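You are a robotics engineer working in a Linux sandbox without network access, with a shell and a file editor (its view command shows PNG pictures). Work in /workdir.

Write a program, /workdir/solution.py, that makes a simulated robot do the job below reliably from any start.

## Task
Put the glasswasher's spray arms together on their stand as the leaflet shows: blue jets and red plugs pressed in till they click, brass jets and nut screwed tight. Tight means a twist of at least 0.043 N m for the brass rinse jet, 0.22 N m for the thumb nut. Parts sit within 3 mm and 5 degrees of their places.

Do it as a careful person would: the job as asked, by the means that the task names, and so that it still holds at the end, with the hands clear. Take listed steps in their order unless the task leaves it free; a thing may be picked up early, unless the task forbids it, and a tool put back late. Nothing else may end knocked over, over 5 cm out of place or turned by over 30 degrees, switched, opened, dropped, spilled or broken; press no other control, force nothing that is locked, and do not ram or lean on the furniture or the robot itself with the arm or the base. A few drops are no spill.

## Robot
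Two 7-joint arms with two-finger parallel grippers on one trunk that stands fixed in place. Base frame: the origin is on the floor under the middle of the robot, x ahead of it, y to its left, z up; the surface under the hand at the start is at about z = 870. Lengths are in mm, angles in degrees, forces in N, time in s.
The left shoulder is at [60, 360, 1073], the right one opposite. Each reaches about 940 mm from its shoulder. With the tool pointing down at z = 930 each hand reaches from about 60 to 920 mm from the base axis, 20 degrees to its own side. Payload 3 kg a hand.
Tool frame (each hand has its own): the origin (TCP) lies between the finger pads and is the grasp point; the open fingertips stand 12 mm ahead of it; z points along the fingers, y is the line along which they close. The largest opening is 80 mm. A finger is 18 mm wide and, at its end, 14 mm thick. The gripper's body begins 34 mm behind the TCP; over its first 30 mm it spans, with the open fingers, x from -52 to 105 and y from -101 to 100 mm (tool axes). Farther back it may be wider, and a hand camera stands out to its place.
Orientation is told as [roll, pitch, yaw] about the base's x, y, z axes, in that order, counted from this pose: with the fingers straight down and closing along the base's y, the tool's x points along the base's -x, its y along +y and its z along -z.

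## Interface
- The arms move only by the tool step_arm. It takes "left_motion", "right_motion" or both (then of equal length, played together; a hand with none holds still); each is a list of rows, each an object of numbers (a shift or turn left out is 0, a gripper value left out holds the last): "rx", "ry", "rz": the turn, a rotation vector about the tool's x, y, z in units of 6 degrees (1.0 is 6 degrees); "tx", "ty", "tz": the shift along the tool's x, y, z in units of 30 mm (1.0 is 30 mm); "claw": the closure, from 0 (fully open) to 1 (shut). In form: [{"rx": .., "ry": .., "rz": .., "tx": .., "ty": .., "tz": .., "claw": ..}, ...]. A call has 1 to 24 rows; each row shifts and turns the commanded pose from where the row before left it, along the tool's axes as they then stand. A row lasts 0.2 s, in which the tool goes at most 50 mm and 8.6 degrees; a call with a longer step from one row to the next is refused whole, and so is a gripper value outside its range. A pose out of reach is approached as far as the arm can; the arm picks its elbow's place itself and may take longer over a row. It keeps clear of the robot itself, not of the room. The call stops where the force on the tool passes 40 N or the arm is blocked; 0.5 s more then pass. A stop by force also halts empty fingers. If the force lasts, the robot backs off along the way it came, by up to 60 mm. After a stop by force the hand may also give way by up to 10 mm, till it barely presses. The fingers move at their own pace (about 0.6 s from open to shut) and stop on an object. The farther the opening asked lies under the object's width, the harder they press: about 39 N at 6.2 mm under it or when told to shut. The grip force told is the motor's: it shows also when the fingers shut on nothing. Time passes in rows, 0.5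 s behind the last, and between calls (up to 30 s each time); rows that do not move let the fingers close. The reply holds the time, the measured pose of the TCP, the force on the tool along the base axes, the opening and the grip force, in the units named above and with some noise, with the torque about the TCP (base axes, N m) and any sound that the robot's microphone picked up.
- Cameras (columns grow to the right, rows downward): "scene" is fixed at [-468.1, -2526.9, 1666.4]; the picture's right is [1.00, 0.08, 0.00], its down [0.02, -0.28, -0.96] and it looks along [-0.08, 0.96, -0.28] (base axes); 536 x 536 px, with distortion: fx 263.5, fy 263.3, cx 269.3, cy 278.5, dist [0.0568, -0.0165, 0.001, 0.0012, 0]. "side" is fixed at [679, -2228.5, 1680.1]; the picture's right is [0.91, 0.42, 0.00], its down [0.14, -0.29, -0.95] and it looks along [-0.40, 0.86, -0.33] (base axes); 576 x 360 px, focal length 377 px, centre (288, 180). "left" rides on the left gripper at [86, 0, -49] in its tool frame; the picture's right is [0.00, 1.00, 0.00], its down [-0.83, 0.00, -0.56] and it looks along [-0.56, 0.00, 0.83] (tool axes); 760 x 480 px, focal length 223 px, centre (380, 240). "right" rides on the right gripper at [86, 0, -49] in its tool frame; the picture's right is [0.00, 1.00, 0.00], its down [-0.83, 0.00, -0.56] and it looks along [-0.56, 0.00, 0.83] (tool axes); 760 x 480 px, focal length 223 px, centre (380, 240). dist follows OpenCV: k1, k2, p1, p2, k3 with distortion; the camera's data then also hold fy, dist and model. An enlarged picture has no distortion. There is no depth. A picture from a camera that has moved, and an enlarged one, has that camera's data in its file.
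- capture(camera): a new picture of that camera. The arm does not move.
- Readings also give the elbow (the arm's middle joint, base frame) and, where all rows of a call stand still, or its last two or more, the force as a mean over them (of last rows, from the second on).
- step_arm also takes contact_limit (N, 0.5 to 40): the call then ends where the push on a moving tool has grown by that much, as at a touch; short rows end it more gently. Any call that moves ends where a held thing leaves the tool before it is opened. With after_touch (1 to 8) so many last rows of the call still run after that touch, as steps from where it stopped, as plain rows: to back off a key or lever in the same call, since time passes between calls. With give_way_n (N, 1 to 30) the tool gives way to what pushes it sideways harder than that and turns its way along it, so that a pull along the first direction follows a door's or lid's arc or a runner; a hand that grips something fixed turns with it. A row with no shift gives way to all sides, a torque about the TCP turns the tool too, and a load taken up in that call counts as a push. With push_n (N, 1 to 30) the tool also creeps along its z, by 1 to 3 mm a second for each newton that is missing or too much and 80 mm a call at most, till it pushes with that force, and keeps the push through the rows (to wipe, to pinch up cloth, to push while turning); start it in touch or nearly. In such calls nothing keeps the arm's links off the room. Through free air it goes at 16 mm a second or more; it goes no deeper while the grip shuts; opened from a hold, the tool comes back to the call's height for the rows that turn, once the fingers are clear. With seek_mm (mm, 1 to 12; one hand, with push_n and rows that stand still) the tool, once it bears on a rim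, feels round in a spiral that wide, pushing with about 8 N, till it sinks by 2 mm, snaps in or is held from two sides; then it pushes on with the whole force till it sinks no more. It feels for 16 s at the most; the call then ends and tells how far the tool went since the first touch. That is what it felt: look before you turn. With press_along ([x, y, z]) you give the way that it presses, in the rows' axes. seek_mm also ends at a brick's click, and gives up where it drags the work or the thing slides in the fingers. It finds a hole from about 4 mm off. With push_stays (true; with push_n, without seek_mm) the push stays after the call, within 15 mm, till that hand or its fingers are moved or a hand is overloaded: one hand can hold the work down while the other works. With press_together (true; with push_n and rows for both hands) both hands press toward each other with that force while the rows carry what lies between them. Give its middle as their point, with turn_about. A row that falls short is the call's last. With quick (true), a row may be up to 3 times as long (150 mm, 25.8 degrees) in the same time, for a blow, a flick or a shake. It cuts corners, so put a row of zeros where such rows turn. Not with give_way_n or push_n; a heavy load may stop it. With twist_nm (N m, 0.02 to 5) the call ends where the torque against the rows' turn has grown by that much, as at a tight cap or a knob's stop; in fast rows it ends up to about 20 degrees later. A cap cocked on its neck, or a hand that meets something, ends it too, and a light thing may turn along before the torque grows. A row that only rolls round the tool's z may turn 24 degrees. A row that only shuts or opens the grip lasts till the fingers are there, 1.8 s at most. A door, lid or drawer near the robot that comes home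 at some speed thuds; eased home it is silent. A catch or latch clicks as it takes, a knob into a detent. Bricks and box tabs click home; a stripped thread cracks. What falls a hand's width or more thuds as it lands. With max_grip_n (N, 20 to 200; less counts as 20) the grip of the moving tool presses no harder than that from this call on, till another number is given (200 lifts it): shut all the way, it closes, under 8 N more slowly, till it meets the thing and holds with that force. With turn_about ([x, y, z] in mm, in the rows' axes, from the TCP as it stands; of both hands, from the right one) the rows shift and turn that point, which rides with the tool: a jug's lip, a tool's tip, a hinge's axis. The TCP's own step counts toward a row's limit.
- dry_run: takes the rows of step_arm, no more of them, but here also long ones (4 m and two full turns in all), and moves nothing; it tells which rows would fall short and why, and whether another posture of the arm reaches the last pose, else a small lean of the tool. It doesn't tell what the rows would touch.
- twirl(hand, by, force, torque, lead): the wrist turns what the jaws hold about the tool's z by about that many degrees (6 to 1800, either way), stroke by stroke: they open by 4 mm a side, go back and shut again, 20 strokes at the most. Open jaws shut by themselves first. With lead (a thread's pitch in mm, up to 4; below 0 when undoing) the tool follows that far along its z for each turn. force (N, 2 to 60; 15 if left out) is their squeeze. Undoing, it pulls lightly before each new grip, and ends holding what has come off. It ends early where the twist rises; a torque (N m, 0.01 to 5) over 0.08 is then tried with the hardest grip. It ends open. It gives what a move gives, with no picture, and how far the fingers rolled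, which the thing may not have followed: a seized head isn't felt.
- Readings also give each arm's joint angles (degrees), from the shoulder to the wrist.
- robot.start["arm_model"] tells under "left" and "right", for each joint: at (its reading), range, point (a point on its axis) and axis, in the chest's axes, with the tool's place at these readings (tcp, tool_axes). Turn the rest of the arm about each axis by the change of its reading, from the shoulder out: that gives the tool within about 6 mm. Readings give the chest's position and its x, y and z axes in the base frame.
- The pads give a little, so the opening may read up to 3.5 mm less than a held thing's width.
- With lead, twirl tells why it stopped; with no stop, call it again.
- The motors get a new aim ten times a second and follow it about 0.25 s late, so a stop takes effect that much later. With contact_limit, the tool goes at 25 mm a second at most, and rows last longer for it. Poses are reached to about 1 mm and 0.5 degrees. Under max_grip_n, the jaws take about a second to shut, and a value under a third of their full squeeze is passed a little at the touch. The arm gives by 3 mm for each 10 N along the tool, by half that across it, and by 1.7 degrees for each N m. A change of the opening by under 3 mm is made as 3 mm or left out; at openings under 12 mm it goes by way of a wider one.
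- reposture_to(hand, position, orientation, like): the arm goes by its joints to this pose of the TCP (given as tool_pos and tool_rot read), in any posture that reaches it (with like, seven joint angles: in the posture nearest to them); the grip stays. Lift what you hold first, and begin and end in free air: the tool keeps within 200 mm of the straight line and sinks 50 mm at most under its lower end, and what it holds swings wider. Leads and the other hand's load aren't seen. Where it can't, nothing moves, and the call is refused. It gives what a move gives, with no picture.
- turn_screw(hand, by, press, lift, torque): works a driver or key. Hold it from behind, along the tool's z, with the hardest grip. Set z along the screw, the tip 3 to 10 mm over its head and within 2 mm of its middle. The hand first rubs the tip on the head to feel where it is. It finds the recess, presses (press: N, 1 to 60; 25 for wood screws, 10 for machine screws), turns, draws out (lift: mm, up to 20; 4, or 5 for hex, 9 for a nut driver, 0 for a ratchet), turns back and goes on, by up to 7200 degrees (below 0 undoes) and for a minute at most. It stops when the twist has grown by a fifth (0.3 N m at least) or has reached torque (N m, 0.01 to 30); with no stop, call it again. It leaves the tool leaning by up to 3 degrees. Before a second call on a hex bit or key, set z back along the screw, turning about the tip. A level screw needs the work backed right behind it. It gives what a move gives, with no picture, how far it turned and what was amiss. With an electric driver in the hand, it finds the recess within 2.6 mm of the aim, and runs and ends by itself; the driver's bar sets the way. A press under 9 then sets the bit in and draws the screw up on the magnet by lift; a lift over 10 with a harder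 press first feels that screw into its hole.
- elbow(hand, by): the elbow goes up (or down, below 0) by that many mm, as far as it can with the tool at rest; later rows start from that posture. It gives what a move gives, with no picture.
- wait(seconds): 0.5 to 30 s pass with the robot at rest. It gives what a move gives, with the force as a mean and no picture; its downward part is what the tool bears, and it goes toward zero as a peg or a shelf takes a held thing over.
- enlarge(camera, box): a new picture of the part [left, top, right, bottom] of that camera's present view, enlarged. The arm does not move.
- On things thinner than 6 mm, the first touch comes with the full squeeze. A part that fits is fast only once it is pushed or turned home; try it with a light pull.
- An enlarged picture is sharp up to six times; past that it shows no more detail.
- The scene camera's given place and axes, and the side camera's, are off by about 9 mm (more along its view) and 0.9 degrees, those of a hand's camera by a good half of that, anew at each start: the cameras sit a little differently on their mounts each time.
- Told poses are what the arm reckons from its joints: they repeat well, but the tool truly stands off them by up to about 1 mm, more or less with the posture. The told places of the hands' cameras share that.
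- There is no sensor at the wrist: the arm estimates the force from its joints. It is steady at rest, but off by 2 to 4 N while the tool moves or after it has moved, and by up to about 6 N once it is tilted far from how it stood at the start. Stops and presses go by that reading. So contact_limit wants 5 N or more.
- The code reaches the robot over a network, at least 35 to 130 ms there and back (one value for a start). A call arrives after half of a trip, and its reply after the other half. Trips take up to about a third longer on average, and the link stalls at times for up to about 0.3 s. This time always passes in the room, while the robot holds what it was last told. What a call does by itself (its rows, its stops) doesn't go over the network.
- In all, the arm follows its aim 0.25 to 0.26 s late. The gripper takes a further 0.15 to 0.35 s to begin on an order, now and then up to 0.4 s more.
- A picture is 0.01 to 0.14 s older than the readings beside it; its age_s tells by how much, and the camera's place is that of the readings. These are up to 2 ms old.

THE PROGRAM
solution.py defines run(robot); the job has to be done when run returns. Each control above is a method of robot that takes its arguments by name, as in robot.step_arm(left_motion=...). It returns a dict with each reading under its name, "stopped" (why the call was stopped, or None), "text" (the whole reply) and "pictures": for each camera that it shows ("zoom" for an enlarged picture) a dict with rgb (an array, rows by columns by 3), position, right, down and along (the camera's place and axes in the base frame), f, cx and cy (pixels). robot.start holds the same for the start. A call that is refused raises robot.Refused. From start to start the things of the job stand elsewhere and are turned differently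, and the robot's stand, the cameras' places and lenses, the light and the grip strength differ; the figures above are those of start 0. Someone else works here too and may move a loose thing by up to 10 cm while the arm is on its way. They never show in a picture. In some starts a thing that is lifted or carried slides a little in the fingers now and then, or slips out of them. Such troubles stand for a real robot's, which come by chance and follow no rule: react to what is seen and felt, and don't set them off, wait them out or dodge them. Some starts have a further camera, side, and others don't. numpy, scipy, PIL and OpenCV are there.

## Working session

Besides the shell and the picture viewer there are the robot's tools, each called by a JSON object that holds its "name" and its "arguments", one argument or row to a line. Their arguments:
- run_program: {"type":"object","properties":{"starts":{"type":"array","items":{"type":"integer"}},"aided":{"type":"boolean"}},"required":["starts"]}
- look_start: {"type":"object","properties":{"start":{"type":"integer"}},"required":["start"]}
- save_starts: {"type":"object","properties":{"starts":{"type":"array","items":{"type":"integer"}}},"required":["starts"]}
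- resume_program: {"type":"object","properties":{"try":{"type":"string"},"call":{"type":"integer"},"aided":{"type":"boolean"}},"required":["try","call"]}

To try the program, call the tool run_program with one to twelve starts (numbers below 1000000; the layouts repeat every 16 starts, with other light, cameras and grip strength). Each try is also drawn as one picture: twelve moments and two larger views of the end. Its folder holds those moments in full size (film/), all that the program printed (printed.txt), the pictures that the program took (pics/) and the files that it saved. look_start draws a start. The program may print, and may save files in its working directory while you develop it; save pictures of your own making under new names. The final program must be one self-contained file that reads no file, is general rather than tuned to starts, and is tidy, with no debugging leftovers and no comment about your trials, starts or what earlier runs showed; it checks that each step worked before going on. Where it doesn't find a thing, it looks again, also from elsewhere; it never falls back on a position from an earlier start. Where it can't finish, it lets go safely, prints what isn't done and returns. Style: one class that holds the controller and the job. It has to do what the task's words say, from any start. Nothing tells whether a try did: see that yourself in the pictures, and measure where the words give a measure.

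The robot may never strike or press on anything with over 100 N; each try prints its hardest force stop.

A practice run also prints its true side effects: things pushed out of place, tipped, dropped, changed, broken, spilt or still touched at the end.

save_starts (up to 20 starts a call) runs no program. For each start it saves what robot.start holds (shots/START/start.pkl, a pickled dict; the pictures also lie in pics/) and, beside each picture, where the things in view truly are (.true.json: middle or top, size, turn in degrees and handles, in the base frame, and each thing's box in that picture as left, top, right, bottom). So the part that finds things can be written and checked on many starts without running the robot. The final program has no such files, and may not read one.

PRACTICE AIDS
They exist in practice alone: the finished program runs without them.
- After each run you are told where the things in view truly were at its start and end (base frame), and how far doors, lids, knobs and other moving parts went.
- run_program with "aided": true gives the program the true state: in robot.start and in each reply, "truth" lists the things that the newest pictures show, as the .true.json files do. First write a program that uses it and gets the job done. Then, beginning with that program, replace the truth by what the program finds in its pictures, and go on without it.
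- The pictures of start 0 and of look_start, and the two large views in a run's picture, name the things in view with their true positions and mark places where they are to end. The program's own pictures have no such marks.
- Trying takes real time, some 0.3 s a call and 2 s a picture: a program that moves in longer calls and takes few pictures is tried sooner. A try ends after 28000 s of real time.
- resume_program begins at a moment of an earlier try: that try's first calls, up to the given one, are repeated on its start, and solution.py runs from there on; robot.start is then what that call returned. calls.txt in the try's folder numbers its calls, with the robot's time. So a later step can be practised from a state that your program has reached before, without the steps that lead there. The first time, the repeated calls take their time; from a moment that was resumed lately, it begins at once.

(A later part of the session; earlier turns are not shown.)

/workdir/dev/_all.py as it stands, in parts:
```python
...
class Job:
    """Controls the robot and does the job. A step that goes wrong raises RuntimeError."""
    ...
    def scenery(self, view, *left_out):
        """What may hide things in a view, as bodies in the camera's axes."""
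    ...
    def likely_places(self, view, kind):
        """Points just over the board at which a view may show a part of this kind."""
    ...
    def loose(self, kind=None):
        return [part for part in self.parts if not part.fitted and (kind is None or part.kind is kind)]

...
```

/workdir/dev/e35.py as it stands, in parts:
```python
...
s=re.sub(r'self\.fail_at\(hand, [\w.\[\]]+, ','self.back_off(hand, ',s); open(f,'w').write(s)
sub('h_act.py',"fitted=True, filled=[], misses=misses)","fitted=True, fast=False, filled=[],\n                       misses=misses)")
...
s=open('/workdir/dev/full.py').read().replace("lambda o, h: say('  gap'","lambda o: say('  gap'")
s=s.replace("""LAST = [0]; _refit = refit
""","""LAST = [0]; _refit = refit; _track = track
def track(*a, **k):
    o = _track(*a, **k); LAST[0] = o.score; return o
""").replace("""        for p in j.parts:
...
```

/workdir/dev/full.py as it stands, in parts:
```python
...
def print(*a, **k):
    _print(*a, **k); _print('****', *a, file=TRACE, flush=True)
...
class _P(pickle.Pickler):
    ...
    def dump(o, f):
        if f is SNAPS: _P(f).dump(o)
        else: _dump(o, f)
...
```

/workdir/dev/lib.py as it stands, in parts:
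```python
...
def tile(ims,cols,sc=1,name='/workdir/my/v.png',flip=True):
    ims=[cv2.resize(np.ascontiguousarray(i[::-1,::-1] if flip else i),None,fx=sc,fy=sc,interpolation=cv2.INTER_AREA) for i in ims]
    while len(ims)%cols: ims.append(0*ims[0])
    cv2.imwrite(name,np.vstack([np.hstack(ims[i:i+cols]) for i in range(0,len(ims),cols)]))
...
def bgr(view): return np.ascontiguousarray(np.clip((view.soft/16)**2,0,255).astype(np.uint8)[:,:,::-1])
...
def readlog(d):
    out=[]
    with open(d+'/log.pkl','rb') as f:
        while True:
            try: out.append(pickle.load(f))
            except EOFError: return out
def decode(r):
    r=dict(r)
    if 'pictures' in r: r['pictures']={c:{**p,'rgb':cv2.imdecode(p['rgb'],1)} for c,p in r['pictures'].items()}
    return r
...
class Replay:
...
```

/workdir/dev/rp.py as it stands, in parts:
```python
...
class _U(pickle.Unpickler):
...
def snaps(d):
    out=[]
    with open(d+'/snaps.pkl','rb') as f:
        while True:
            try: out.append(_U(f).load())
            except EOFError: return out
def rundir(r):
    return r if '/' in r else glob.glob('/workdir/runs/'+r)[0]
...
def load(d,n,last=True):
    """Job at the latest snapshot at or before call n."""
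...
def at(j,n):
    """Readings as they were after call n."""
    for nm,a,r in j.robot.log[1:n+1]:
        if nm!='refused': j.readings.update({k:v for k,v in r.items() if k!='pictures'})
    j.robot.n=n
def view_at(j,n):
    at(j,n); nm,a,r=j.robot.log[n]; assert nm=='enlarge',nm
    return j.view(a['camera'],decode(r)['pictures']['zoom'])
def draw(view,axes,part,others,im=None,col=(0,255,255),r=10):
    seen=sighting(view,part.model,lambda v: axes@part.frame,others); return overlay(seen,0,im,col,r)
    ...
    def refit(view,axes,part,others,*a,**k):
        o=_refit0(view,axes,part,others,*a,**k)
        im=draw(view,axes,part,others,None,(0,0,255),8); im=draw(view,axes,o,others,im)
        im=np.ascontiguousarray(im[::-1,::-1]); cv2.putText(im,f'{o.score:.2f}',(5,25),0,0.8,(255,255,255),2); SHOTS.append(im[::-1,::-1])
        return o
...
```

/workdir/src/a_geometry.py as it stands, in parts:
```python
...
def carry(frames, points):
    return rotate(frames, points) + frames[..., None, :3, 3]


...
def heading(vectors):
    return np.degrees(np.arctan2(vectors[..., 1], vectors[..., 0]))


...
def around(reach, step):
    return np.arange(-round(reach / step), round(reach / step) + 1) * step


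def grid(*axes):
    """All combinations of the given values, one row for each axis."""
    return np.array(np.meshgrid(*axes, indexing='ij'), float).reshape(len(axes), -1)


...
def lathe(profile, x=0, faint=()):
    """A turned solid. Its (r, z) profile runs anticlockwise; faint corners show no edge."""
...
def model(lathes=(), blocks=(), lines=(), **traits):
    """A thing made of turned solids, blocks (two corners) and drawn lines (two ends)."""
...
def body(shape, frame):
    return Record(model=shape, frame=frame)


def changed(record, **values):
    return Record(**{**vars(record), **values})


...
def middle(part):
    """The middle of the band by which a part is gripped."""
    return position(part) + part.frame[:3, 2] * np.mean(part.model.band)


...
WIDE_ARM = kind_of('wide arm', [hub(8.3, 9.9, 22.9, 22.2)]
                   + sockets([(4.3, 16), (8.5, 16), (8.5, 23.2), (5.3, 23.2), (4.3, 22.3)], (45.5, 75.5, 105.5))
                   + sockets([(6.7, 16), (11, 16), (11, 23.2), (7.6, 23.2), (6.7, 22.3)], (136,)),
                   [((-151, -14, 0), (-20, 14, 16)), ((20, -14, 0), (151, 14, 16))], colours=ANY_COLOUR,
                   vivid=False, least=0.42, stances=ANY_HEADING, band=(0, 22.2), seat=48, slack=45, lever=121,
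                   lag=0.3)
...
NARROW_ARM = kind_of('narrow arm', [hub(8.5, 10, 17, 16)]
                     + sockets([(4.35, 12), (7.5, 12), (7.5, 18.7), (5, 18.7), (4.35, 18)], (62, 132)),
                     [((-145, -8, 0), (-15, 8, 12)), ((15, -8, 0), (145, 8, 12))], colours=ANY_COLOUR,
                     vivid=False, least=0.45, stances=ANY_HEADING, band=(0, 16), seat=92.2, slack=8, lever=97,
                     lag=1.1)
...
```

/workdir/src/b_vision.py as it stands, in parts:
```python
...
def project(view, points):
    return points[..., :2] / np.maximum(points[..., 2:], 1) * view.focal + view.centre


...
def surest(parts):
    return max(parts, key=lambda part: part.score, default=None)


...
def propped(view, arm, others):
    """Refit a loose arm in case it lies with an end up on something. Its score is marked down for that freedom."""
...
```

```bash
cd /workdir && sed -n '/DROP narrow/,$p' runs/030_start10/trace.txt | cut -c1-150; echo; echo ==== 11; grep -n DROP runs/030_start11/trace.txt; tail -95 runs/030_start11/trace.txt | grep -v 'seat\|lower' | cut -c1-150
```

```text
DROP narrow arm row 7/11 at [  0.  -1. 160.]
**** Setback: the right hand did not get through: dropped on purpose.
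[1009 2764s]   inspect [0. 0. 0.] ['88.6/1.0'] s0.66
[1013 2770s]   seat [0.0, 0.4, 92.0] t0.1 h0.0 s0.68
**** Setback: the narrow arm does not show in its place.
[1016 2774s]   inspect [0. 0. 0.] ['88.5/0.6'] s0.62
[1022 2777s] SURVEY [705.4 -75.1 877.9] missing []
[1022 2777s] UNCOVER narrow arm ['narrow arm [105.4, -21.1, 8.1] t0 h96 s0.75']
[1025 2822s]   inspect [0. 0. 0.] ['88.6/0.6'] s0.62
[1025 2822s] TURN wide arm right [-3.0, -121.0, 66.5, 0.0, 88.6] -> [-51.7, -109.4, 66.5, -0.0, 64.7]
[1030 2831s]   lower 0.8 [0.6, 0.8] [-0.8, -0.1, 0.5] 
[1037 2842s]   inspect [0. 0. 0.] ['65.5/0.5'] s0.64
**** Setback: no narrow arm was to be reached.
[1040 2844s]   inspect [0. 0. 0.] ['65.5/0.6'] s0.66
[1040 2844s] PICK narrow arm [105.4, -21.1, 8.1] t0 h96 s0.75 right [103.7, -18.7, 18.0, 20.0, 125.7] o44 c9
[1044 2851s]   seen narrow arm [104.0, -21.5, 8.2] t0 h96 s0.76
[1047 2855s]   seen narrow arm [103.9, -21.3, 8.0] t0 h96 s0.79
[1049 2860s]   lower 0.1 [0.1, 0.5] [-1.2, -1.7, 0.3] 
[1051 2863s]   got [104.2, -21.3, 47.8, 25.0, 135.8] w34.2 True
[1051 2863s] IN 0 [0.1, -0.2, 114.2, 25.0, -49.7] lack0.0
DROP narrow arm row 23/24 at [-27. -20. 165.]
**** Setback: the right hand did not get through: dropped on purpose.
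[1057 2873s]   inspect [0. 0. 0.] ['65.3/0.6'] s0.63
[1061 2878s]   seat [0.1, 0.1, 92.2] t0.1 h-0.0 s0.54
**** Setback: the narrow arm does not show in its place.
[1064 2881s]   inspect [0. 0. 0.] ['65.2/0.5'] s0.65
[1136 3192s] SURVEY [705.4 -75.1 877.9] missing ['narrow arm']
[1136 3192s] UNCOVER narrow arm []
[1139 3224s]   inspect [0. 0. 0.] ['65.2/0.5'] s0.63
[1139 3224s] TURN wide arm right [-50.7, -109.9, 66.5, 0.0, 65.2] -> [0.6, -121.0, 66.5, 0.0, 90.3]
[1144 3233s]   lower -0.1 [0.2, -0.2] [-0.9, -0.3, 0.1] 
[1151 3243s]   inspect [0. 0. 0.] ['90.8/0.8'] s0.57
**** Setback: no narrow arm was to be seen.
[1154 3246s]   inspect [0. 0. 0.] ['90.8/0.7'] s0.59
[1224 3520s] SURVEY [705.4 -75.1 877.9] missing ['narrow arm']
[1224 3520s] UNCOVER narrow arm []
[1227 3558s]   inspect [0. 0. 0.] ['90.7/0.7'] s0.58
[1227 3558s] TURN wide arm left [-1.5, 121.0, 66.5, 0.0, -89.3] -> [-51.7, 109.4, 66.5, 0.0, -64.7]
[1234 3572s]   lower -0.6 [-0.7, -0.2] [1.4, -0.2, 1.1] 
[1243 3587s]   inspect [0. 0. 0.] ['115.0/0.3'] s0.61
**** Setback: no narrow arm was to be seen.
[1246 3589s]   inspect [0. 0. 0.] ['115.0/0.2'] s0.61
[1316 3891s] SURVEY [705.4 -75.1 877.9] missing ['narrow arm']
[1316 3891s] UNCOVER narrow arm []
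[1319 3924s]   inspect [0. 0. 0.] ['115.1/0.3'] s0.62
[1319 3924s] TURN wide arm left [-51.2, 109.6, 66.5, 0.0, -64.9] -> [0.6, 121.0, 66.5, -0.0, -90.3]
[1326 3937s]   lower -0.3 [0.6, 0.3] [2.2, -0.2, 1.2] 
[1335 3952s]   inspect [0. 0. 0.] ['91.1/0.7'] s0.61
**** Setback: no narrow arm was to be seen.
[1338 3954s]   inspect [0. 0. 0.] ['91.1/1.1'] s0.61
[1410 4271s] SURVEY [705.4 -75.1 877.9] missing ['narrow arm']
[1410 4271s] UNCOVER narrow arm []
[1413 4310s]   inspect [0. 0. 0.] ['91.0/1.1'] s0.61
[1413 4310s] TURN wide arm left [-2.1, 121.0, 66.5, 0.0, -89.0] -> [-51.7, 109.4, 66.5, 0.0, -64.7]
[1420 4324s]   lower -0.3 [0.3, -0.2] [2.9, 2.0, -1.1] 
[1429 4338s]   inspect [0. 0. 0.] ['115.1/0.3'] s0.61
**** Setback: no narrow arm was to be seen.
[1432 4341s]   inspect [0. 0. 0.] ['115.2/0.2'] s0.61
[1503 4633s] SURVEY [705.4 -75.1 877.9] missing ['narrow arm']
[1503 4633s] UNCOVER narrow arm []
[1506 4669s]   inspect [0. 0. 0.] ['115.2/0.3'] s0.63
[1506 4669s] TURN wide arm left [-51.4, 109.5, 66.5, 0.0, -64.8] -> [0.6, 121.0, 66.5, -0.0, -90.3]
[1513 4682s]   lower 0.2 [-0.0, 0.5] [1.6, 1.6, 0.3] 
[1522 4697s]   inspect [0. 0. 0.] ['90.7/1.0'] s0.60
**** Setback: no narrow arm was to be seen.
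**** Not done: 1 x narrow arm, 4 x brass jet, 1 x washer, 1 x thumb nut, setting the arms crosswise.
**** time 4701.6 real 8471 calls 1524

==== 11
7:DROP white ring row 3/10 at [  2. -63. 154.]
28:DROP blue jet row 11/13 at [-168.   76.   34.]
46:DROP wide arm row 8/11 at [  0.   0. 160.]
57:DROP blue jet row 5/10 at [  0.  45. 107.]
100:DROP blue jet row 6/11 at [-162.  207.   32.]
130:DROP blue jet row 0/13 at [-76. 104.  64.]
160:DROP blue jet row 7/12 at [-158.  281.   31.]
202:DROP blue jet row 22/24 at [-165.  210.   32.]
[937 3237s]   inspect [0. 0. 0.] ['-0.4/0.3'] s0.64
[1017 3597s] SURVEY [655.1 -75.1 877.8] missing ['blue jet']
[1017 3597s] in the way []
[1020 3633s]   inspect [0. 0. 0.] ['-0.4/0.5'] s0.64
[1020 3633s] TURN wide arm left [-121.0, 0.9, 66.5, 0.0, -0.4] -> [-76.6, 93.7, 66.5, -0.0, -50.7]
[1036 3662s]   inspect [0. 0. 0.] ['-50.2/0.2'] s0.61
[1036 3662s] TURN wide arm left [-77.4, 93.0, 66.5, 0.0, -50.2] -> [0.6, 121.0, 66.5, -0.0, -90.3]
[1052 3690s]   inspect [0. 0. 0.] ['-89.7/0.7'] s0.59
[1052 3690s] PICK blue jet [-167.3, 216.4, 1.1] t135 h84 s0.40 left [-166.9, 220.0, 10.2, 40.0, 84.4] o25 c16
[1059 3715s]   seen blue jet [-167.3, 216.1, 2.1] t45 h-95 s0.53
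[1063 3721s]   seen blue jet [-167.5, 215.9, 2.0] t45 h-96 s0.37
[1067 3729s]   got [-167.6, 213.3, 34.2, 15.2, 83.9] w14.9 True
[1067 3729s] IN -75.5 [1.9, 77.9, 86.9, 59.9, 58.3] lack2.4
[1072 3733s]   held [-8.6, 0.0, 9.3] p59.9 y-0.0 -> [-8.9, 0.3, 11.2] p53.2 y-1.6 s0.74
[1080 3745s]   gap 1.76 t0.2 s0.54
[1090 3762s]   press left False
[1094 3765s]   gap 1.85 t0.4 s0.53
**** Setback: the blue jet is not home.
[1099 3773s]   inspect [0. 0. 0.] ['-95.1/0.6'] s0.61
[1107 3781s] SURVEY [655.1 -75.1 877.8] missing []
[1112 3814s]   gap 1.95 t0.4 s0.63
[1122 3830s]   press left False
[1126 3833s]   gap 1.76 t0.1 s0.52
**** Setback: the blue jet is not home.
[1131 3841s]   inspect [0. 0. 0.] ['-100.0/0.7'] s0.64
[1137 3851s]   gap 1.84 t0.2 s0.53
[1147 3868s]   press left False
[1151 3870s]   gap 1.68 t0.4 s0.60
**** Setback: the blue jet is not home.
[1156 3878s]   inspect [0. 0. 0.] ['-104.6/0.7'] s0.58
[1164 3886s] SURVEY [655.1 -75.1 877.8] missing []
[1164 3886s] PICK blue jet [1.8, 85.1, 94.8] t0 h-48 s0.40 right [-0.1, 87.4, 100.3, 55.0, 130.0] o25 c20
**** Setback: the blue jet is not where it was.
[1174 3959s]   inspect [0. 0. 0.] ['-104.7/0.6'] s0.61
[1252 4326s] SURVEY [655.1 -75.1 877.8] missing ['blue jet']
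[1252 4326s] PICK blue jet [17.8, 76.2, 83.5] t1 h38 s0.40 right [16.6, 78.9, 89.8, 55.0, 112.9] o25 c21
[1259 4390s]   seen blue jet [19.5, 71.8, 82.6] t0 h-78 s0.33
[1263 4400s]   got [18.3, 74.5, 115.0, 55.2, 113.2] w14.9 True
[1263 4400s] IN -75.5 [17.3, 74.6, 87.2, 55.2, 120.3] lack3.0
[1267 4402s]   held [-7.9, -0.0, 9.6] p55.2 y0.0 -> [-9.1, 0.0, 10.2] p58.4 y-0.4 s0.83
[1275 4413s]   gap 1.85 t0.6 s0.62
[1285 4430s]   press right False
[1289 4432s]   gap 1.82 t0.4 s0.60
**** Setback: the blue jet is not home.
[1292 4436s]   inspect [0. 0. 0.] ['-107.3/0.7'] s0.62
[1306 4479s] SURVEY [655.1 -75.1 877.8] missing []
[1312 4520s]   gap 1.76 t0.4 s0.55
[1322 4537s]   press right False
[1326 4539s]   gap 1.75 t0.4 s0.55
**** Setback: the blue jet is not home.
[1329 4543s]   inspect [0. 0. 0.] ['-107.7/0.6'] s0.61
[1333 4549s]   gap 1.77 t0.0 s0.58
[1343 4566s]   press right False
[1347 4569s]   gap 1.80 t0.1 s0.56
**** Setback: the blue jet is not home.
[1350 4574s]   inspect [0. 0. 0.] ['-107.7/0.7'] s0.59
[1356 4576s] SURVEY [655.1 -75.1 877.8] missing []
[1356 4576s] in the way ['blue jet [21.2, 64.5, 83.2] t0 h-27 s0.38']
[1356 4576s] PICK blue jet [21.2, 64.5, 83.2] t0 h-27 s0.38 right [21.2, 64.5, 90.1, 40.0, 105.9] o25 c25
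[1360 4640s]   seen blue jet [23.8, 69.7, 83.1] t0 h56 s0.83
[1363 4645s]   seen blue jet [24.9, 68.7, 83.3] t0 h54 s0.87
[1367 4653s]   got [26.6, 66.1, 120.6, 20.0, 120.5] w14.5 True
[1367 4653s] DOWN
[1368 4653s]   held [-8.5, 0.0, 15.8] p19.9 y-0.0 -> [-8.1, 0.0, 16.3] p23.4 y-1.6 s0.62
[1374 4663s] in the way []
[1377 4674s]   inspect [0. 0. 0.] ['-107.8/0.6'] s0.60
[1377 4674s] TURN wide arm right [-37.0, -115.2, 66.5, 0.0, 72.2] -> [0.6, -121.0, 66.5, 0.0, 90.3]
[1389 4692s]   inspect [0. 0. 0.] ['-90.0/0.5'] s0.59
[1389 4692s] PICK blue jet [16.7, 81.2, 94.2] t0 h-49 s0.40 left [13.7, 81.2, 101.4, 0.0, -180.0] o25 c5
**** Setback: the blue jet is not where it was.
**** Not done: 2 x blue jet, 2 x red plug, 1 x green sleeve, 1 x narrow arm, 4 x brass jet, 1 x washer, 1 x thumb nut, setting the arms crosswise.
**** time 4714.9 real 8805 calls 1399
```

```bash
cd /workdir && export OMP_NUM_THREADS=1 && cat > /tmp/t.py <<'EOF'
exec(open('/workdir/dev/rp.py').read())
ims=[]
L=readlog(rundir('030_start9'))
for n in range(921,934):
    nm,a,r=L[n]; print(n,nm,len(a.get('right_motion',[])),len(a.get('left_motion',[])),r.get('right_tool_pos'),r.get('right_tool_rot'),r.get('right_force'),r.get('right_gripper_width'),r.get('heard'),r.get('stopped'))
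def pic(L,n):
    while L[n][0]!='enlarge': n+=1
    return np.ascontiguousarray(decode(L[n][2])['pictures']['zoom']['rgb'][:,:,::-1])
ims+=[pic(L,921),pic(L,929)]
L=readlog(rundir('030_start10')); ims+=[pic(L,1057),pic(L,1069)]
L=readlog(rundir('030_start11')); ims+=[pic(L,1059),pic(L,1063),pic(L,1072),pic(L,1080)]
tile(ims,2,0.75)
EOF
python /tmp/t.py
```

```text
921 enlarge 0 0 None None None None None None
922 step_arm 3 0 [659.6, -92.0, 925.5] [0.0, 24.8, -71.2] [-3.2, -0.8, 3.2] 44.9 None None
923 step_arm 9 0 [658.7, -92.2, 904.7] [0.0, 24.8, -71.2] [-2.0, -1.2, 3.1] 44.9 None None
924 step_arm 1 0 [658.6, -91.9, 904.8] [-0.1, 25.2, -71.2] [-1.9, -3.0, 2.7] 33.0 None None
925 step_arm 3 0 [658.3, -92.1, 929.5] [-0.2, 25.0, -71.3] [-2.8, -2.0, -1.0] 32.8 None None
926 dry_run 24 0 None None None None None None
927 step_arm 19 0 [555.1, -91.8, 1031.5] [0.3, 22.8, 23.1] [-1.6, -0.3, 2.6] 41.2 thud None
928 step_arm 1 0 [555.1, -91.8, 1031.5] [0.3, 22.7, 23.1] [-1.6, -0.4, 2.7] 0.0 None None
929 dry_run 8 0 None None None None None None
930 step_arm 9 0 [574.9, -94.5, 1127.8] [-0.2, 0.2, 0.1] [-2.0, -0.3, 1.6] 0.0 None None
931 enlarge 0 0 None None None None None None
932 dry_run 4 0 None None None None None None
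933 step_arm 5 0 [574.8, -94.5, 1127.7] [0.0, -0.2, 0.1] [-0.9, -1.0, 1.1] 0.0 None None
```

View /workdir/my/v.png

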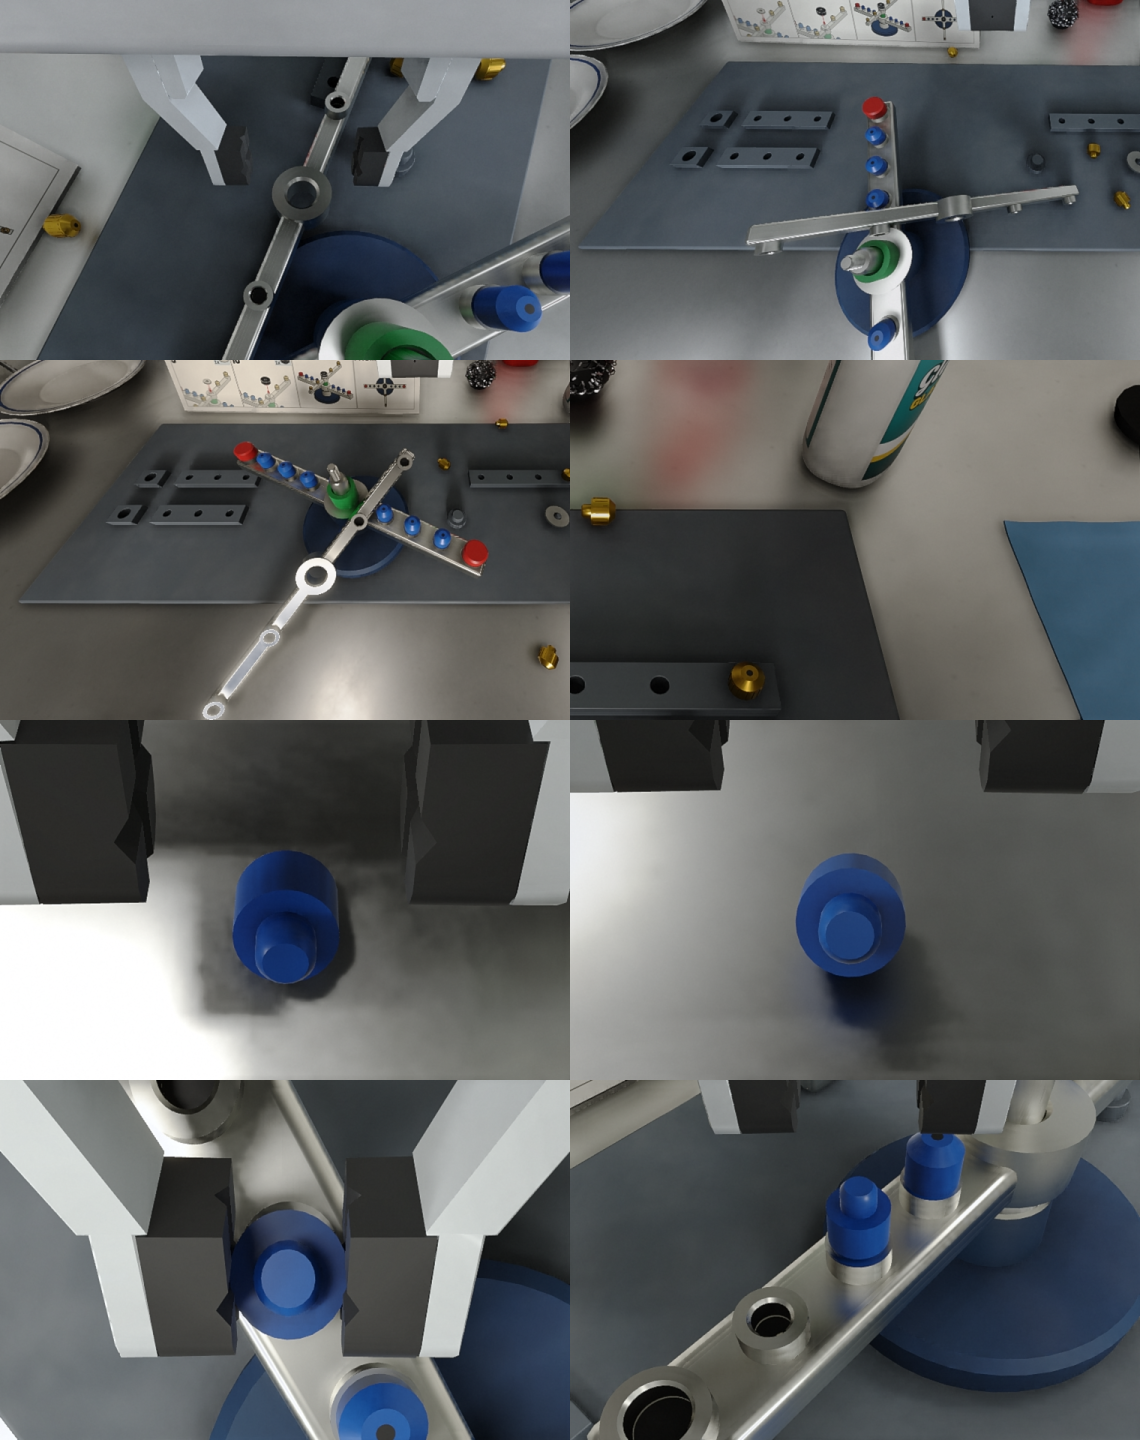

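```bash
cd /workdir && export OMP_NUM_THREADS=1 && cat > /tmp/t.py <<'EOF'
exec(open('/workdir/dev/rp.py').read())
j=load('030_start10',1154,False); ims=[]
tp=np.array([592,-100,887.])
for n in range(1152,1225):
    if j.robot.log[n][0]=='enlarge':
        v=view_at(j,n); px=project(v,carry(v.room,tp[None]))[0]
        if 30<px[0]<730 and 30<px[1]<450:
            pl=j.likely_places(v,NARROW_ARM); print(n,px.round(),[p.round() for p in pl])
            im=bgr(v); cv2.putText(im,str(n),(5,25),0,0.8,(0,255,255),2); ims.append(im)
tile(ims[:6],2,0.8)
EOF
python /tmp/t.py
```

```text
1154 [270. 121.] [array([ 708., -318.,  886.]), array([ 732., -118.,  886.])]
1158 [500.  77.] []
1165 [142.  71.] []
1176 [517.  73.] []
1183 [100.  74.] []
1205 [496. 187.] [array([737., -78., 886.])]
1206 [ 95. 187.] [array([722., -15., 886.]), array([722.,  21., 886.]), array([738., -77., 886.])]
1213 [600.  98.] [array([737., -74., 886.]), array([723., -15., 886.]), array([ 723., -168.,  886.])]
1214 [205.  98.] [array([724., -15., 886.]), array([735., -72., 886.])]
1222 [234. 331.] [array([ 710., -110.,  886.])]
```

View /workdir/my/v.png

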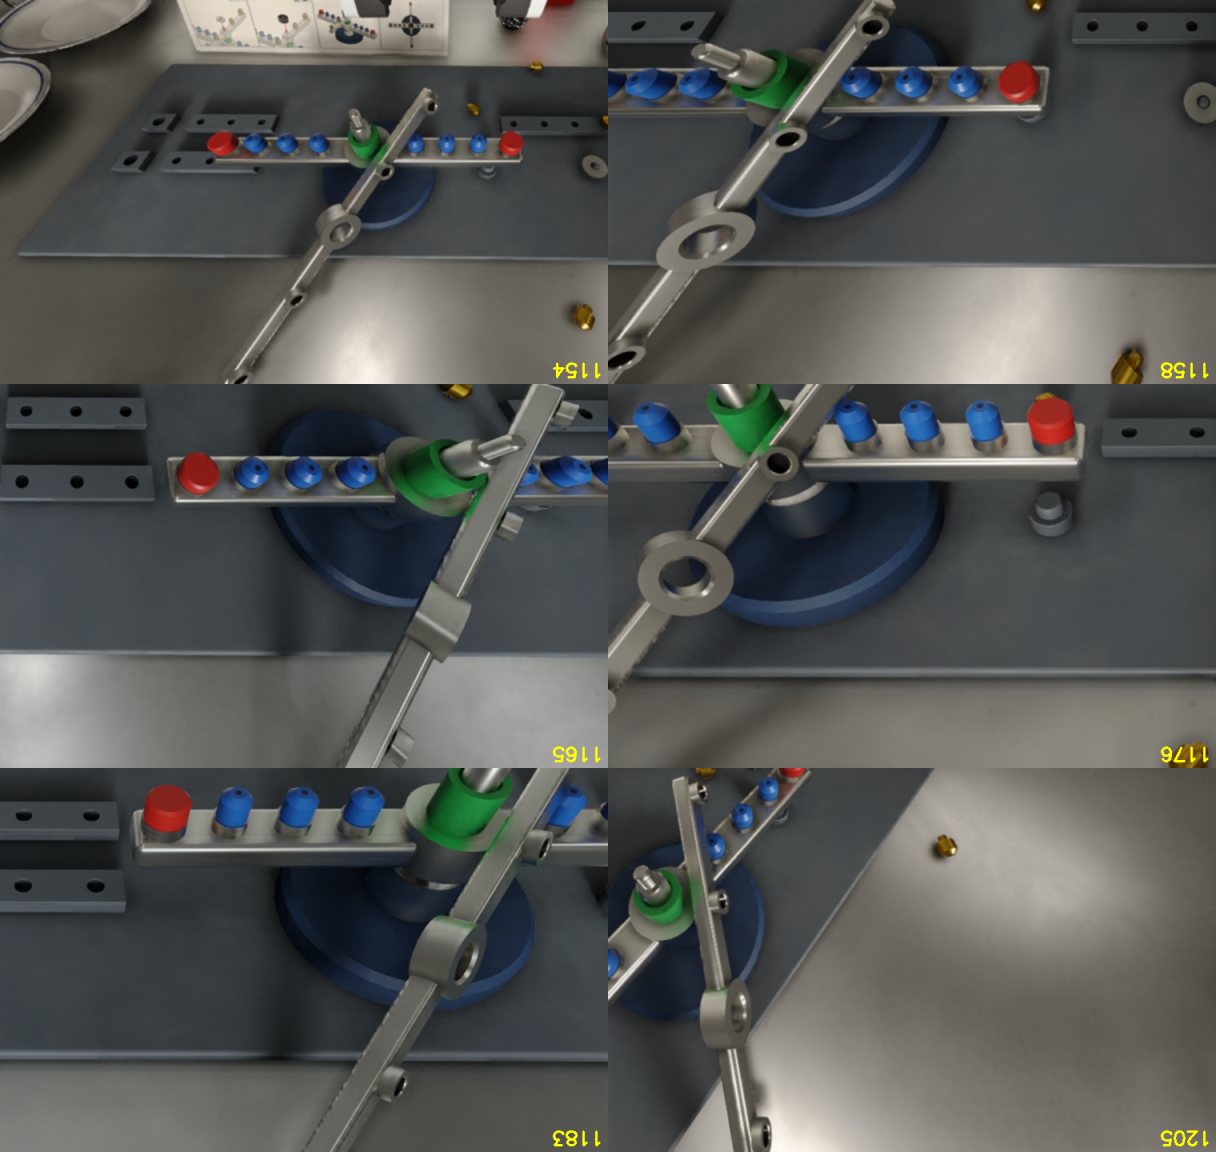

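```bash
cd /workdir && export OMP_NUM_THREADS=1 && cat > /tmp/t.py <<'EOF'
exec(open('/workdir/dev/rp.py').read())
j=load('030_start10',1432,False); ims=[]
tp=np.array([592,-100,887.])
for n in [1243,1335,1429,*range(1433,1503),1522]:
    if j.robot.log[n][0]=='enlarge':
        v=view_at(j,n); px=project(v,carry(v.room,tp[None]))[0]
        if 30<px[0]<730 and 30<px[1]<450:
            im=bgr(v); im=np.ascontiguousarray(im[::-1,::-1]); cv2.putText(im,str(n),(5,25),0,0.8,(0,255,255),2); ims.append(im[::-1,::-1])
tile(ims[:4]+ims[-2:],2,0.6)
EOF
python /tmp/t.py
```

```text
(no output)
```

View /workdir/my/v.png

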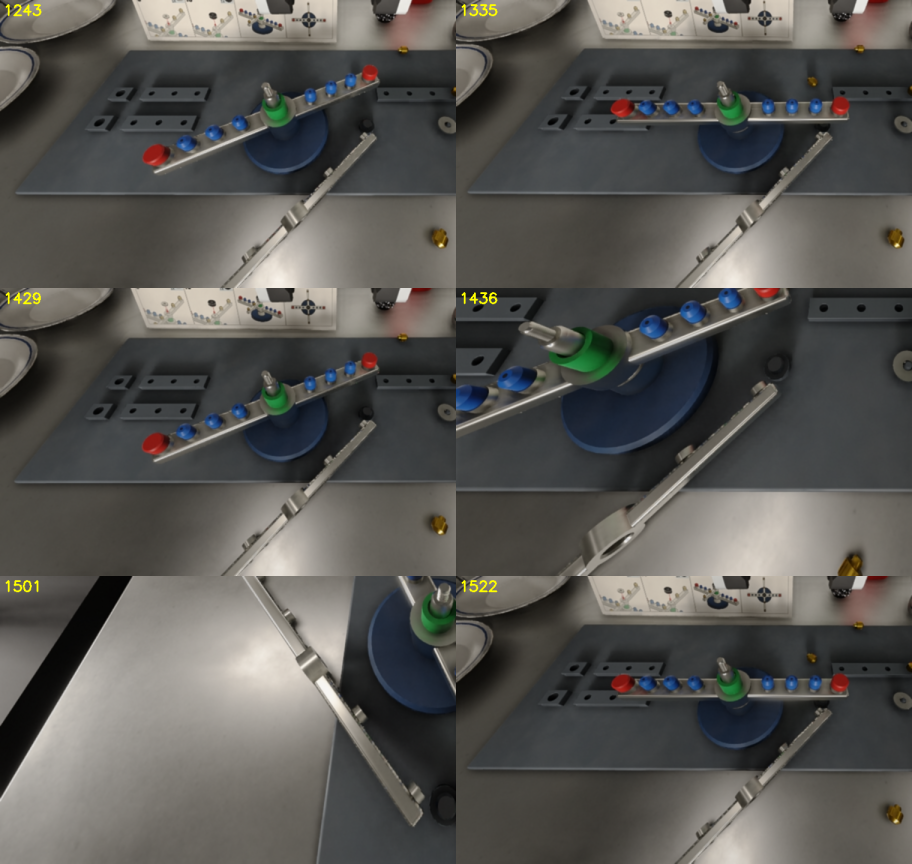

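```bash
cd /workdir && for f in runs/02[0-39]*/trace.txt runs/030*/trace.txt; do awk -v f=$f '/PICK/{n++; p=$4" "$5} /!!.*left the tool/{print f, "pick", n, p, $1,$2}' $f; done; echo; awk '/PICK wide/{f=1} f{print} /gap/&&f&&/xx/{exit}' runs/030_start8/trace.txt | sed -n '1,/PICK blue/p' | grep -v 'inspect\|in the way\|lower' | cut -c1-150 | head -60; for s in 9 10; do echo == $s; grep -B9 -A8 'wide arm did not go\|wide arm is not where' runs/030_start$s/trace.txt | grep -v 'inspect\|in the way' | cut -c1-150; done
```

```text
runs/020_start0/trace.txt pick 9 blue jet [222 396s]
runs/020_start0/trace.txt pick 12 blue jet [310 571s]
runs/021_start5/trace.txt pick 31 brass jet [852 1708s]
runs/021_start5/trace.txt pick 37 thumb nut [1031 2099s]
runs/029_start34/trace.txt pick 3 wide arm [84 202s]
runs/029_start35/trace.txt pick 16 red plug [406 754s]
runs/029_start35/trace.txt pick 27 thumb nut [699 1590s]
runs/030_start11/trace.txt pick 7 blue jet [243 708s]
runs/030_start8/trace.txt pick 6 wide arm [221 748s]

[185 613s] PICK wide arm [134.1, 179.8, 11.2] t0 h90 s0.64 left [134.1, 179.8, 26.2, -25.0, -60.0] o56 c9
[191 655s]   seen wide arm [134.9, 180.4, 11.6] t0 h90 s0.65
[195 663s]   got [132.6, 183.4, 50.2, -24.8, -60.3] w46.9 True
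[195 663s] IN 0 [-1.6, 2.8, 94.6, -24.8, -60.2] lack22.7
DROP wide arm row 3/11 at [ 57.  81. 146.]
**** Setback: the left hand did not get through: dropped on purpose.
[211 684s] SURVEY [ 705.5 -124.9  877.9] missing []
[211 684s] PICK wide arm [100.3, 125.1, 11.2] t0 h94 s0.65 right [99.5, 122.2, 20.3, -20.0, 73.8] o56 c9
[217 740s]   seen wide arm [100.0, 124.6, 11.6] t0 h94 s0.47
[221 748s]   !! step_arm None stopped in row 3 (right hand): the held thing left the tool; the commanded pose is now the measured one
**** Setback: the right hand was stopped: stopped in row 3 (right hand): the held thing left the tool; the commanded pose is now the measured one.
[238 803s] SURVEY [ 705.5 -124.9  877.9] missing []
[238 803s] PICK wide arm [99.9, 125.1, 11.3] t0 h93 s0.66 right [100.1, 122.1, 18.5, 35.0, -86.6] o56 c12
[245 864s]   seen wide arm [100.2, 125.4, 11.8] t0 h93 s0.64
[249 872s]   got [100.5, 121.9, 44.6, 34.8, -86.2] w46.9 True
[249 872s] IN 0 [-0.0, 3.1, 75.9, 34.9, 90.3] lack10.4
DROP wide arm row 9/24 at [-52.  79. 119.]
**** Setback: the right hand did not get through: dropped on purpose.
[261 883s] SURVEY [ 705.5 -124.9  877.9] missing []
[261 883s] PICK wide arm [-38.9, 100.2, 12.5] t0 h168 s0.54 right [-38.9, 100.2, 15.5, 0.0, -22.0] o56 c3
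[265 939s]   seen wide arm [-40.3, 102.3, 12.0] t0 h168 s0.76
[269 947s]   got [-40.7, 102.4, 40.3, 0.0, -22.3] w46.6 True
[269 947s] IN 0 [-0.1, -0.5, 96.4, -0.3, 79.9] lack35.0
DROP wide arm row 6/18 at [-21.  51. 155.]
**** Setback: the right hand did not get through: dropped on purpose.
[289 1002s] SURVEY [ 705.5 -124.9  877.9] missing []
[289 1002s] PICK wide arm [-29.4, 82.5, 16.2] t5 h21 s0.46 right [-31.7, 80.6, 31.2, 10.0, 40.7] o58 c8
**** Setback: the wide arm is not where it was.
[358 1352s] SURVEY [ 705.5 -124.9  877.9] missing ['wide arm']
**** Setback: no wide arm was to be seen.
[375 1465s] SURVEY [ 705.5 -124.9  877.9] missing []
[375 1465s] PICK wide arm [-29.5, 82.8, 20.0] t10 h20 s0.53 right [-26.5, 82.9, 32.7, -15.0, 2.2] o59 c8
[381 1520s]   seen wide arm [-29.3, 80.6, 18.9] t16 h20 s0.36
**** Setback: the fingers missed the wide arm.
[391 1536s] PICK wide arm [-29.3, 80.6, 18.9] t16 h20 s0.36 right [-30.5, 77.9, 34.2, 20.0, 65.5] o59 c13
[395 1552s]   seen wide arm [-23.6, 90.4, 12.5] t18 h18 s0.39
[398 1555s]   seen wide arm [-23.8, 90.6, 12.5] t18 h18 s0.44
[402 1563s]   got [-24.5, 90.5, 53.7, 20.0, 59.3] w45.8 False
[402 1563s] DOWN
[403 1563s]   held [-6.9, -0.0, 26.1] p8.0 y0.1 -> [-11.4, -0.3, 25.3] p19.4 y0.8 s0.61
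[409 1573s] PICK wide arm [-220.2, -70.0, 4.6] t1 h49 s0.44 right [-220.2, -70.0, 7.5, 0.0, 68.7] o56 c4
**** Setback: the wide arm is not where it was.
[476 1879s] SURVEY [ 705.5 -124.9  877.9] missing []
[476 1879s] PICK brass jet [38.9, -372.3, -0.5] t90 h127 s0.40 right [39.5, -373.1, 5.7, 5.0, 96.9] o23 c25
[480 1931s]   seen brass jet [39.6, -373.0, -0.4] t90 h0 s0.74
[486 1942s]   got [38.7, -372.7, 30.4, 5.1, 90.2] w19.6 False
[486 1942s] DOWN
[487 1942s]   held [-0.4, 4.0, 6.2] p-86.5 y-57.3 -> [-0.1, 4.0, 6.3] p-24.7 y-57.3 s0.53
[493 1952s] PICK wide arm [-219.9, -69.3, 3.1] t0 h45 s0.46 right [-219.9, -69.3, 9.3, 15.0, 35.2] o56 c3
[498 1968s]   seen wide arm [-220.4, -70.1, 3.6] t0 h45 s0.56
[502 1976s]   got [-221.5, -70.1, 34.4, 15.0, 34.9] w46.2 True
[502 1976s] IN 0 [-0.0, -0.3, 97.6, 15.0, 80.0] lack33.4
[506 1981s]   seat [-0.4, 0.1, 48.0] t0.0 h-0.0 s0.67
[507 1981s]   held [-4.7, 0.0, 16.5] p15.0 y-0.0 -> [-4.7, 0.1, 16.7] p15.2 y-0.3 s0.66
[512 1989s]   seat [-0.9, 0.3, 47.9] t0.0 h-0.0 s0.45
[512 1989s]   gap 0.27 t0.4 s0.58
[512 1989s] PICK blue jet [-159.6, -279.7, -0.5] t90 h1 s0.47 right [-151.8, -279.6, 7.6, 45.0, 0.7] o25 c13
== 9
[218 686s] PICK wide arm [-223.9, 66.9, 3.2] t0 h92 s0.60 right [-223.9, 66.9, 7.5, 0.0, 82.0] o56 c3
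[224 761s]   seen wide arm [-223.8, 65.9, 3.9] t0 h92 s0.56
[226 766s]   lower 0.1 [0.3, 0.4] [-0.5, 0.0, 1.7] 
[228 768s]   got [-223.6, 65.7, 33.1, 0.0, 81.8] w46.3 True
[228 768s] IN 0 [0.0, 0.3, 96.4, 0.0, 79.8] lack34.7
[231 772s]   seat [-0.3, -0.2, 48.0] t0.0 h-0.0 s0.77
[232 772s]   held [0.3, 0.0, 14.7] p0.0 y-0.0 -> [0.2, -0.0, 15.6] p0.2 y-0.1 s0.64
[234 776s]   lower 26.4 [0.7, -0.2] [-1.8, 0.8, -0.2] STOP
**** Setback: the wide arm did not go in.
[235 778s] IN 0 [-0.1, 0.2, 96.4, 0.2, 109.6] lack33.9
[238 780s]   seat [-0.4, 0.1, 48.0] t0.0 h-0.0 s0.73
[239 780s]   held [0.2, -0.0, 15.6] p0.2 y-0.1 -> [0.1, -0.1, 15.6] p0.3 y0.1 s0.67
[241 785s]   lower -0.9 [0.3, -0.1] [-2.1, 0.1, 0.2] 
[244 788s]   seat [-0.3, -0.0, 47.9] t0.1 h0.0 s0.46
[244 788s]   gap 0.46 t0.4 s0.63
== 10
[132 413s]   lower -0.3 [0.1, 0.1] [-1.5, -1.1, 2.3] 
[134 416s]   got [73.3, 158.0, 47.5, -10.0, -84.7] w47.0 True
[134 416s] IN 0 [-0.1, 0.2, 96.9, -10.1, -68.8] lack38.4
DROP wide arm row 4/11 at [ 28.  63. 154.]
**** Setback: the left hand did not get through: dropped on purpose.
[158 485s] SURVEY [705.4 -75.1 877.9] missing []
[158 485s] PICK wide arm [45.8, 92.8, 24.3] t1 h87 s0.52 right [45.8, 92.8, 28.4, -15.0, 87.3] o56 c4
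**** Setback: the wide arm is not where it was.
[187 649s] SURVEY [705.4 -75.1 877.9] missing []
[187 649s] PICK wide arm [43.1, 89.8, 26.8] t2 h88 s0.48 left [43.1, 89.8, 33.2, -20.0, -92.2] o56 c5
[193 704s]   seen wide arm [43.4, 90.8, 26.6] t2 h87 s0.48
[195 709s]   lower -0.4 [-0.3, -1.0] [-0.1, -0.1, 0.0] 
[197 712s]   got [43.8, 90.4, 57.7, -20.0, -92.9] w47.0 True
[197 712s] IN 0 [0.0, -1.1, 95.8, -18.3, -89.9] lack31.7
```

```bash
cd /workdir && export OMP_NUM_THREADS=1 && cat > dev/u30.py <<'EOF'
# collects the close looks at loose arms into my/armlooks.pkl
exec(open('/workdir/dev/rp.py').read())
import re,ast
out=[]
for run in sys.argv[1:]:
    tr=open(rundir(run)+'/trace.txt').read()
    ms=list(re.finditer(r'\[(\d+) \d+s\] PICK (wide|narrow) arm (.*)\n(.*)',tr))
    if not ms: continue
    rp=Replay(rundir(run)); S=snaps(rundir(run))
    for m in ms:
        n=int(m[1]); j=Job(rp); vars(j).update([s for s in S if s[0]<=n][-1][1])
        k=next(i for i in range(n+1,n+30) if rp.log[i][0]=='enlarge')
        kind=WIDE_ARM if m[2]=='wide' else NARROW_ARM
        if not j.loose(kind): continue
        part=j.loose(kind)[0]; v=view_at(j,k); j.held=None
        others=[o for o in j.scenery(v,part)]
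        v.soft=v.soft.astype(np.float16); v.hsv=None
        out.append((run,k,m[4][:90],m[2],v,part.frame,[(o.model.lathes and [ (l.profile,l.at[0]) for l in o.model.lathes],o.model.blocks,o.frame) for o in others]))
pickle.dump(out,open('/workdir/my/armlooks.pkl','wb')); print(len(out))
EOF
time python dev/u30.py 030_start8 030_start9 030_start10 030_start11 029_start32 029_start34 029_start35 029_start37
cat > dev/u31.py <<'EOF'
exec(open('/workdir/dev/rp.py').read())
DATA=pickle.load(open('/workdir/my/armlooks.pkl','rb'))
def cases():
    for run,k,txt,w,v,fr,oth in DATA:
        kind=WIDE_ARM if w=='wide' else NARROW_ARM
        v=changed(v,soft=v.soft.astype(np.float32),fields={})
        others=[body(Record(lathes=[lathe(p,x) for p,x in ls] if ls else (),blocks=b),f) for ls,b,f in oth]
        yield run,k,txt,v,Record(kind=kind,model=kind,frame=fr,fitted=False,stagings=0,score=0),others
def P(p): return f'{middle(p).round(1)} h{heading(p.frame[:3,0]):.1f} l{np.degrees(p.frame[2,0]):.0f}/{np.degrees(p.frame[2,1]):.0f} s{p.score:.2f}'
EOF
cat > /tmp/t.py <<'EOF'
exec(open('/workdir/dev/u31.py').read())
ims=[]
for run,k,txt,v,part,others in cases():
    trials = grid(around(8, 1), around(8, 1), [0], [0], [0], around(3, 1))
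    f = refit(v, v.room, part, others, (3, 3, 0.5, 0.05, 0.05, 3), trials, 1); g=propped(v,f,others)
    print(run[4:],k,part.kind.name[0],P(part)[:-6],'|',f'{f.score:.2f}','|',P(g))
    if max(f.score,g.score)<0.5: ims.append(draw(v,v.room,surest([f,g]),others,draw(v,v.room,part,others,None,(0,0,255),8),r=9))
tile(ims[:9],3,0.62)
EOF
python /tmp/t.py
```

```text
34
start8 191 w [839.6  54.9 889.1] h90.0 l-0/0 | 0.65 | [840.4  55.5 889.6] h89.9 l-0/-0 s0.55
start8 217 w [805.8   0.2 889.1] h93.8 l-0/0 | 0.47 | [805.4  -0.3 889.7] h93.7 l0/0 s0.41
start8 245 w [805.4   0.2 889.2] h93.4 l-0/0 | 0.64 | [805.7   0.5 889.9] h93.5 l-0/-0 s0.53
start8 265 w [666.6 -24.7 890.4] h168.0 l0/0 | 0.76 | [665.3 -22.7 889.6] h167.8 l-0/0 s0.65
start8 295 w [676.  -42.4 894.1] h20.7 l1/-5 | 0.32 | [676.1 -44.9 893.4] h20.8 l1/-10 s0.31
start8 381 w [675.9 -42.2 898. ] h20.1 l-1/-9 | 0.35 | [676.5 -44.6 896.7] h20.0 l-1/-16 s0.39
start8 395 w [676.2 -44.3 896.8] h20.0 l-1/-16 | 0.24 | [681.8 -34.5 890.5] h18.0 l1/-17 s0.39
start8 413 w [ 485.3 -194.9  882.5] h48.7 l1/-1 | 0.29 | [ 485.  -195.3  879.3] h45.1 l1/0 s0.27
start8 498 w [ 485.5 -194.2  881.1] h45.2 l0/0 | 0.56 | [ 485.  -194.9  881.3] h45.1 l0/0 s0.47
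start8 1046 n [ 840.7 -303.9  886. ] h89.9 l0/0 | 0.66 | [ 840.1 -304.9  886.1] h90.0 l-0/-0 s0.56
start9 97 w [740.2 155.  889.2] h90.1 l0/-0 | 0.67 | [739.9 155.4 889.5] h90.0 l-0/-0 s0.57
start9 121 w [740.3 154.9 889.2] h90.0 l-0/-0 | 0.68 | [740.4 155.4 889.6] h90.0 l-0/0 s0.58
start9 146 w [689.4  65.8 900.7] h95.3 l2/-16 | 0.56 | [691.4  65.9 901. ] h95.8 l2/-24 s0.66
start9 224 w [381.3  41.9 881.3] h92.0 l0/0 | 0.56 | [381.4  40.9 881.9] h92.0 l0/0 s0.47
start9 837 n [ 740.5 -204.9  886.2] h89.8 l0/-0 | 0.70 | [ 739.9 -204.8  886.1] h89.9 l0/0 s0.60
start9 892 n [661.8 -97.3 896.6] h88.3 l1/3 | 0.26 | [663.1 -99.9 904.4] h93.1 l-8/-0 s0.15
start9 921 n [659.3 -91.6 901.5] h89.2 l2/4 | 0.72 | [659.  -92.5 901.4] h88.9 l2/4 s0.61
start10 106 w [841.6 147.6 889.9] h83.9 l-0/-0 | 0.62 | [842.3 148.5 889.4] h83.9 l0/-0 s0.55
start10 130 w [777.1  82.9 902. ] h74.5 l-3/9 | 0.58 | [778.   82.9 900.5] h74.5 l-3/9 s0.52
start10 162 w [751.2  17.7 902.2] h87.3 l-1/1 | 0.30 | [747.8  14.  904.5] h85.9 l-2/3 s0.30
start10 193 w [748.5  14.7 904.7] h87.8 l-2/1 | 0.48 | [748.7  15.4 904.3] h87.1 l-2/1 s0.42
start10 233 w [748.3  16.3 905.5] h87.3 l-2/1 | 0.70 | [750.   15.8 904.6] h87.5 l-2/1 s0.61
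start10 999 n [ 840.5 -255.5  886. ] h89.7 l-0/-0 | 0.56 | [ 840.2 -254.6  885.9] h90.6 l1/-0 s0.51
start10 1044 n [810.8 -96.3 886. ] h95.7 l0/-0 | 0.76 | [809.3 -96.5 885.8] h95.7 l0/0 s0.65
start11 142 w [789.6 104.7 889. ] h89.9 l-0/0 | 0.64 | [790.1 105.4 889. ] h89.9 l-0/0 s0.56
start32 87 w [846.8 256.1 888.8] h98.5 l0/0 | 0.60 | [846.  256.3 888.8] h98.5 l-0/-0 s0.51
start32 451 n [ 840.3 -155.6  885.9] h89.9 l0/0 | 0.54 | [ 840.1 -154.9  886.1] h90.1 l-0/-0 s0.45
start34 78 w [790.9 154.6 889.4] h90.0 l0/0 | 0.68 | [790.5 155.1 889.8] h90.0 l-0/0 s0.58
start34 101 w [761.3  74.5 889.4] h93.2 l-0/0 | 0.35 | [758.3  75.8 894.1] h93.7 l1/11 s0.59
start34 504 n [ 793.6 -205.6  886.2] h87.8 l0/0 | 0.75 | [ 793.3 -205.7  886.4] h88.1 l0/-0 s0.64
start35 141 w [831.7  60.4 888.9] h89.4 l-0/0 | 0.61 | [831.9  61.  889.3] h89.2 l-0/-0 s0.53
start35 472 n [ 839.6 -254.9  885.9] h89.9 l0/-0 | 0.51 | [ 839.9 -255.3  885.7] h90.1 l-0/-0 s0.42
start37 126 w [839.6 204.6 889.2] h89.9 l-0/0 | 0.62 | [839.6 204.8 889.3] h89.9 l-0/0 s0.52
start37 457 n [ 845.9 -179.7  886. ] h86.3 l0/0 | 0.51 | [ 848.2 -171.2  881. ] h91.5 l7/1 s0.28
real	0m5.216s
user	0m2.519s
sys	0m2.326s
```

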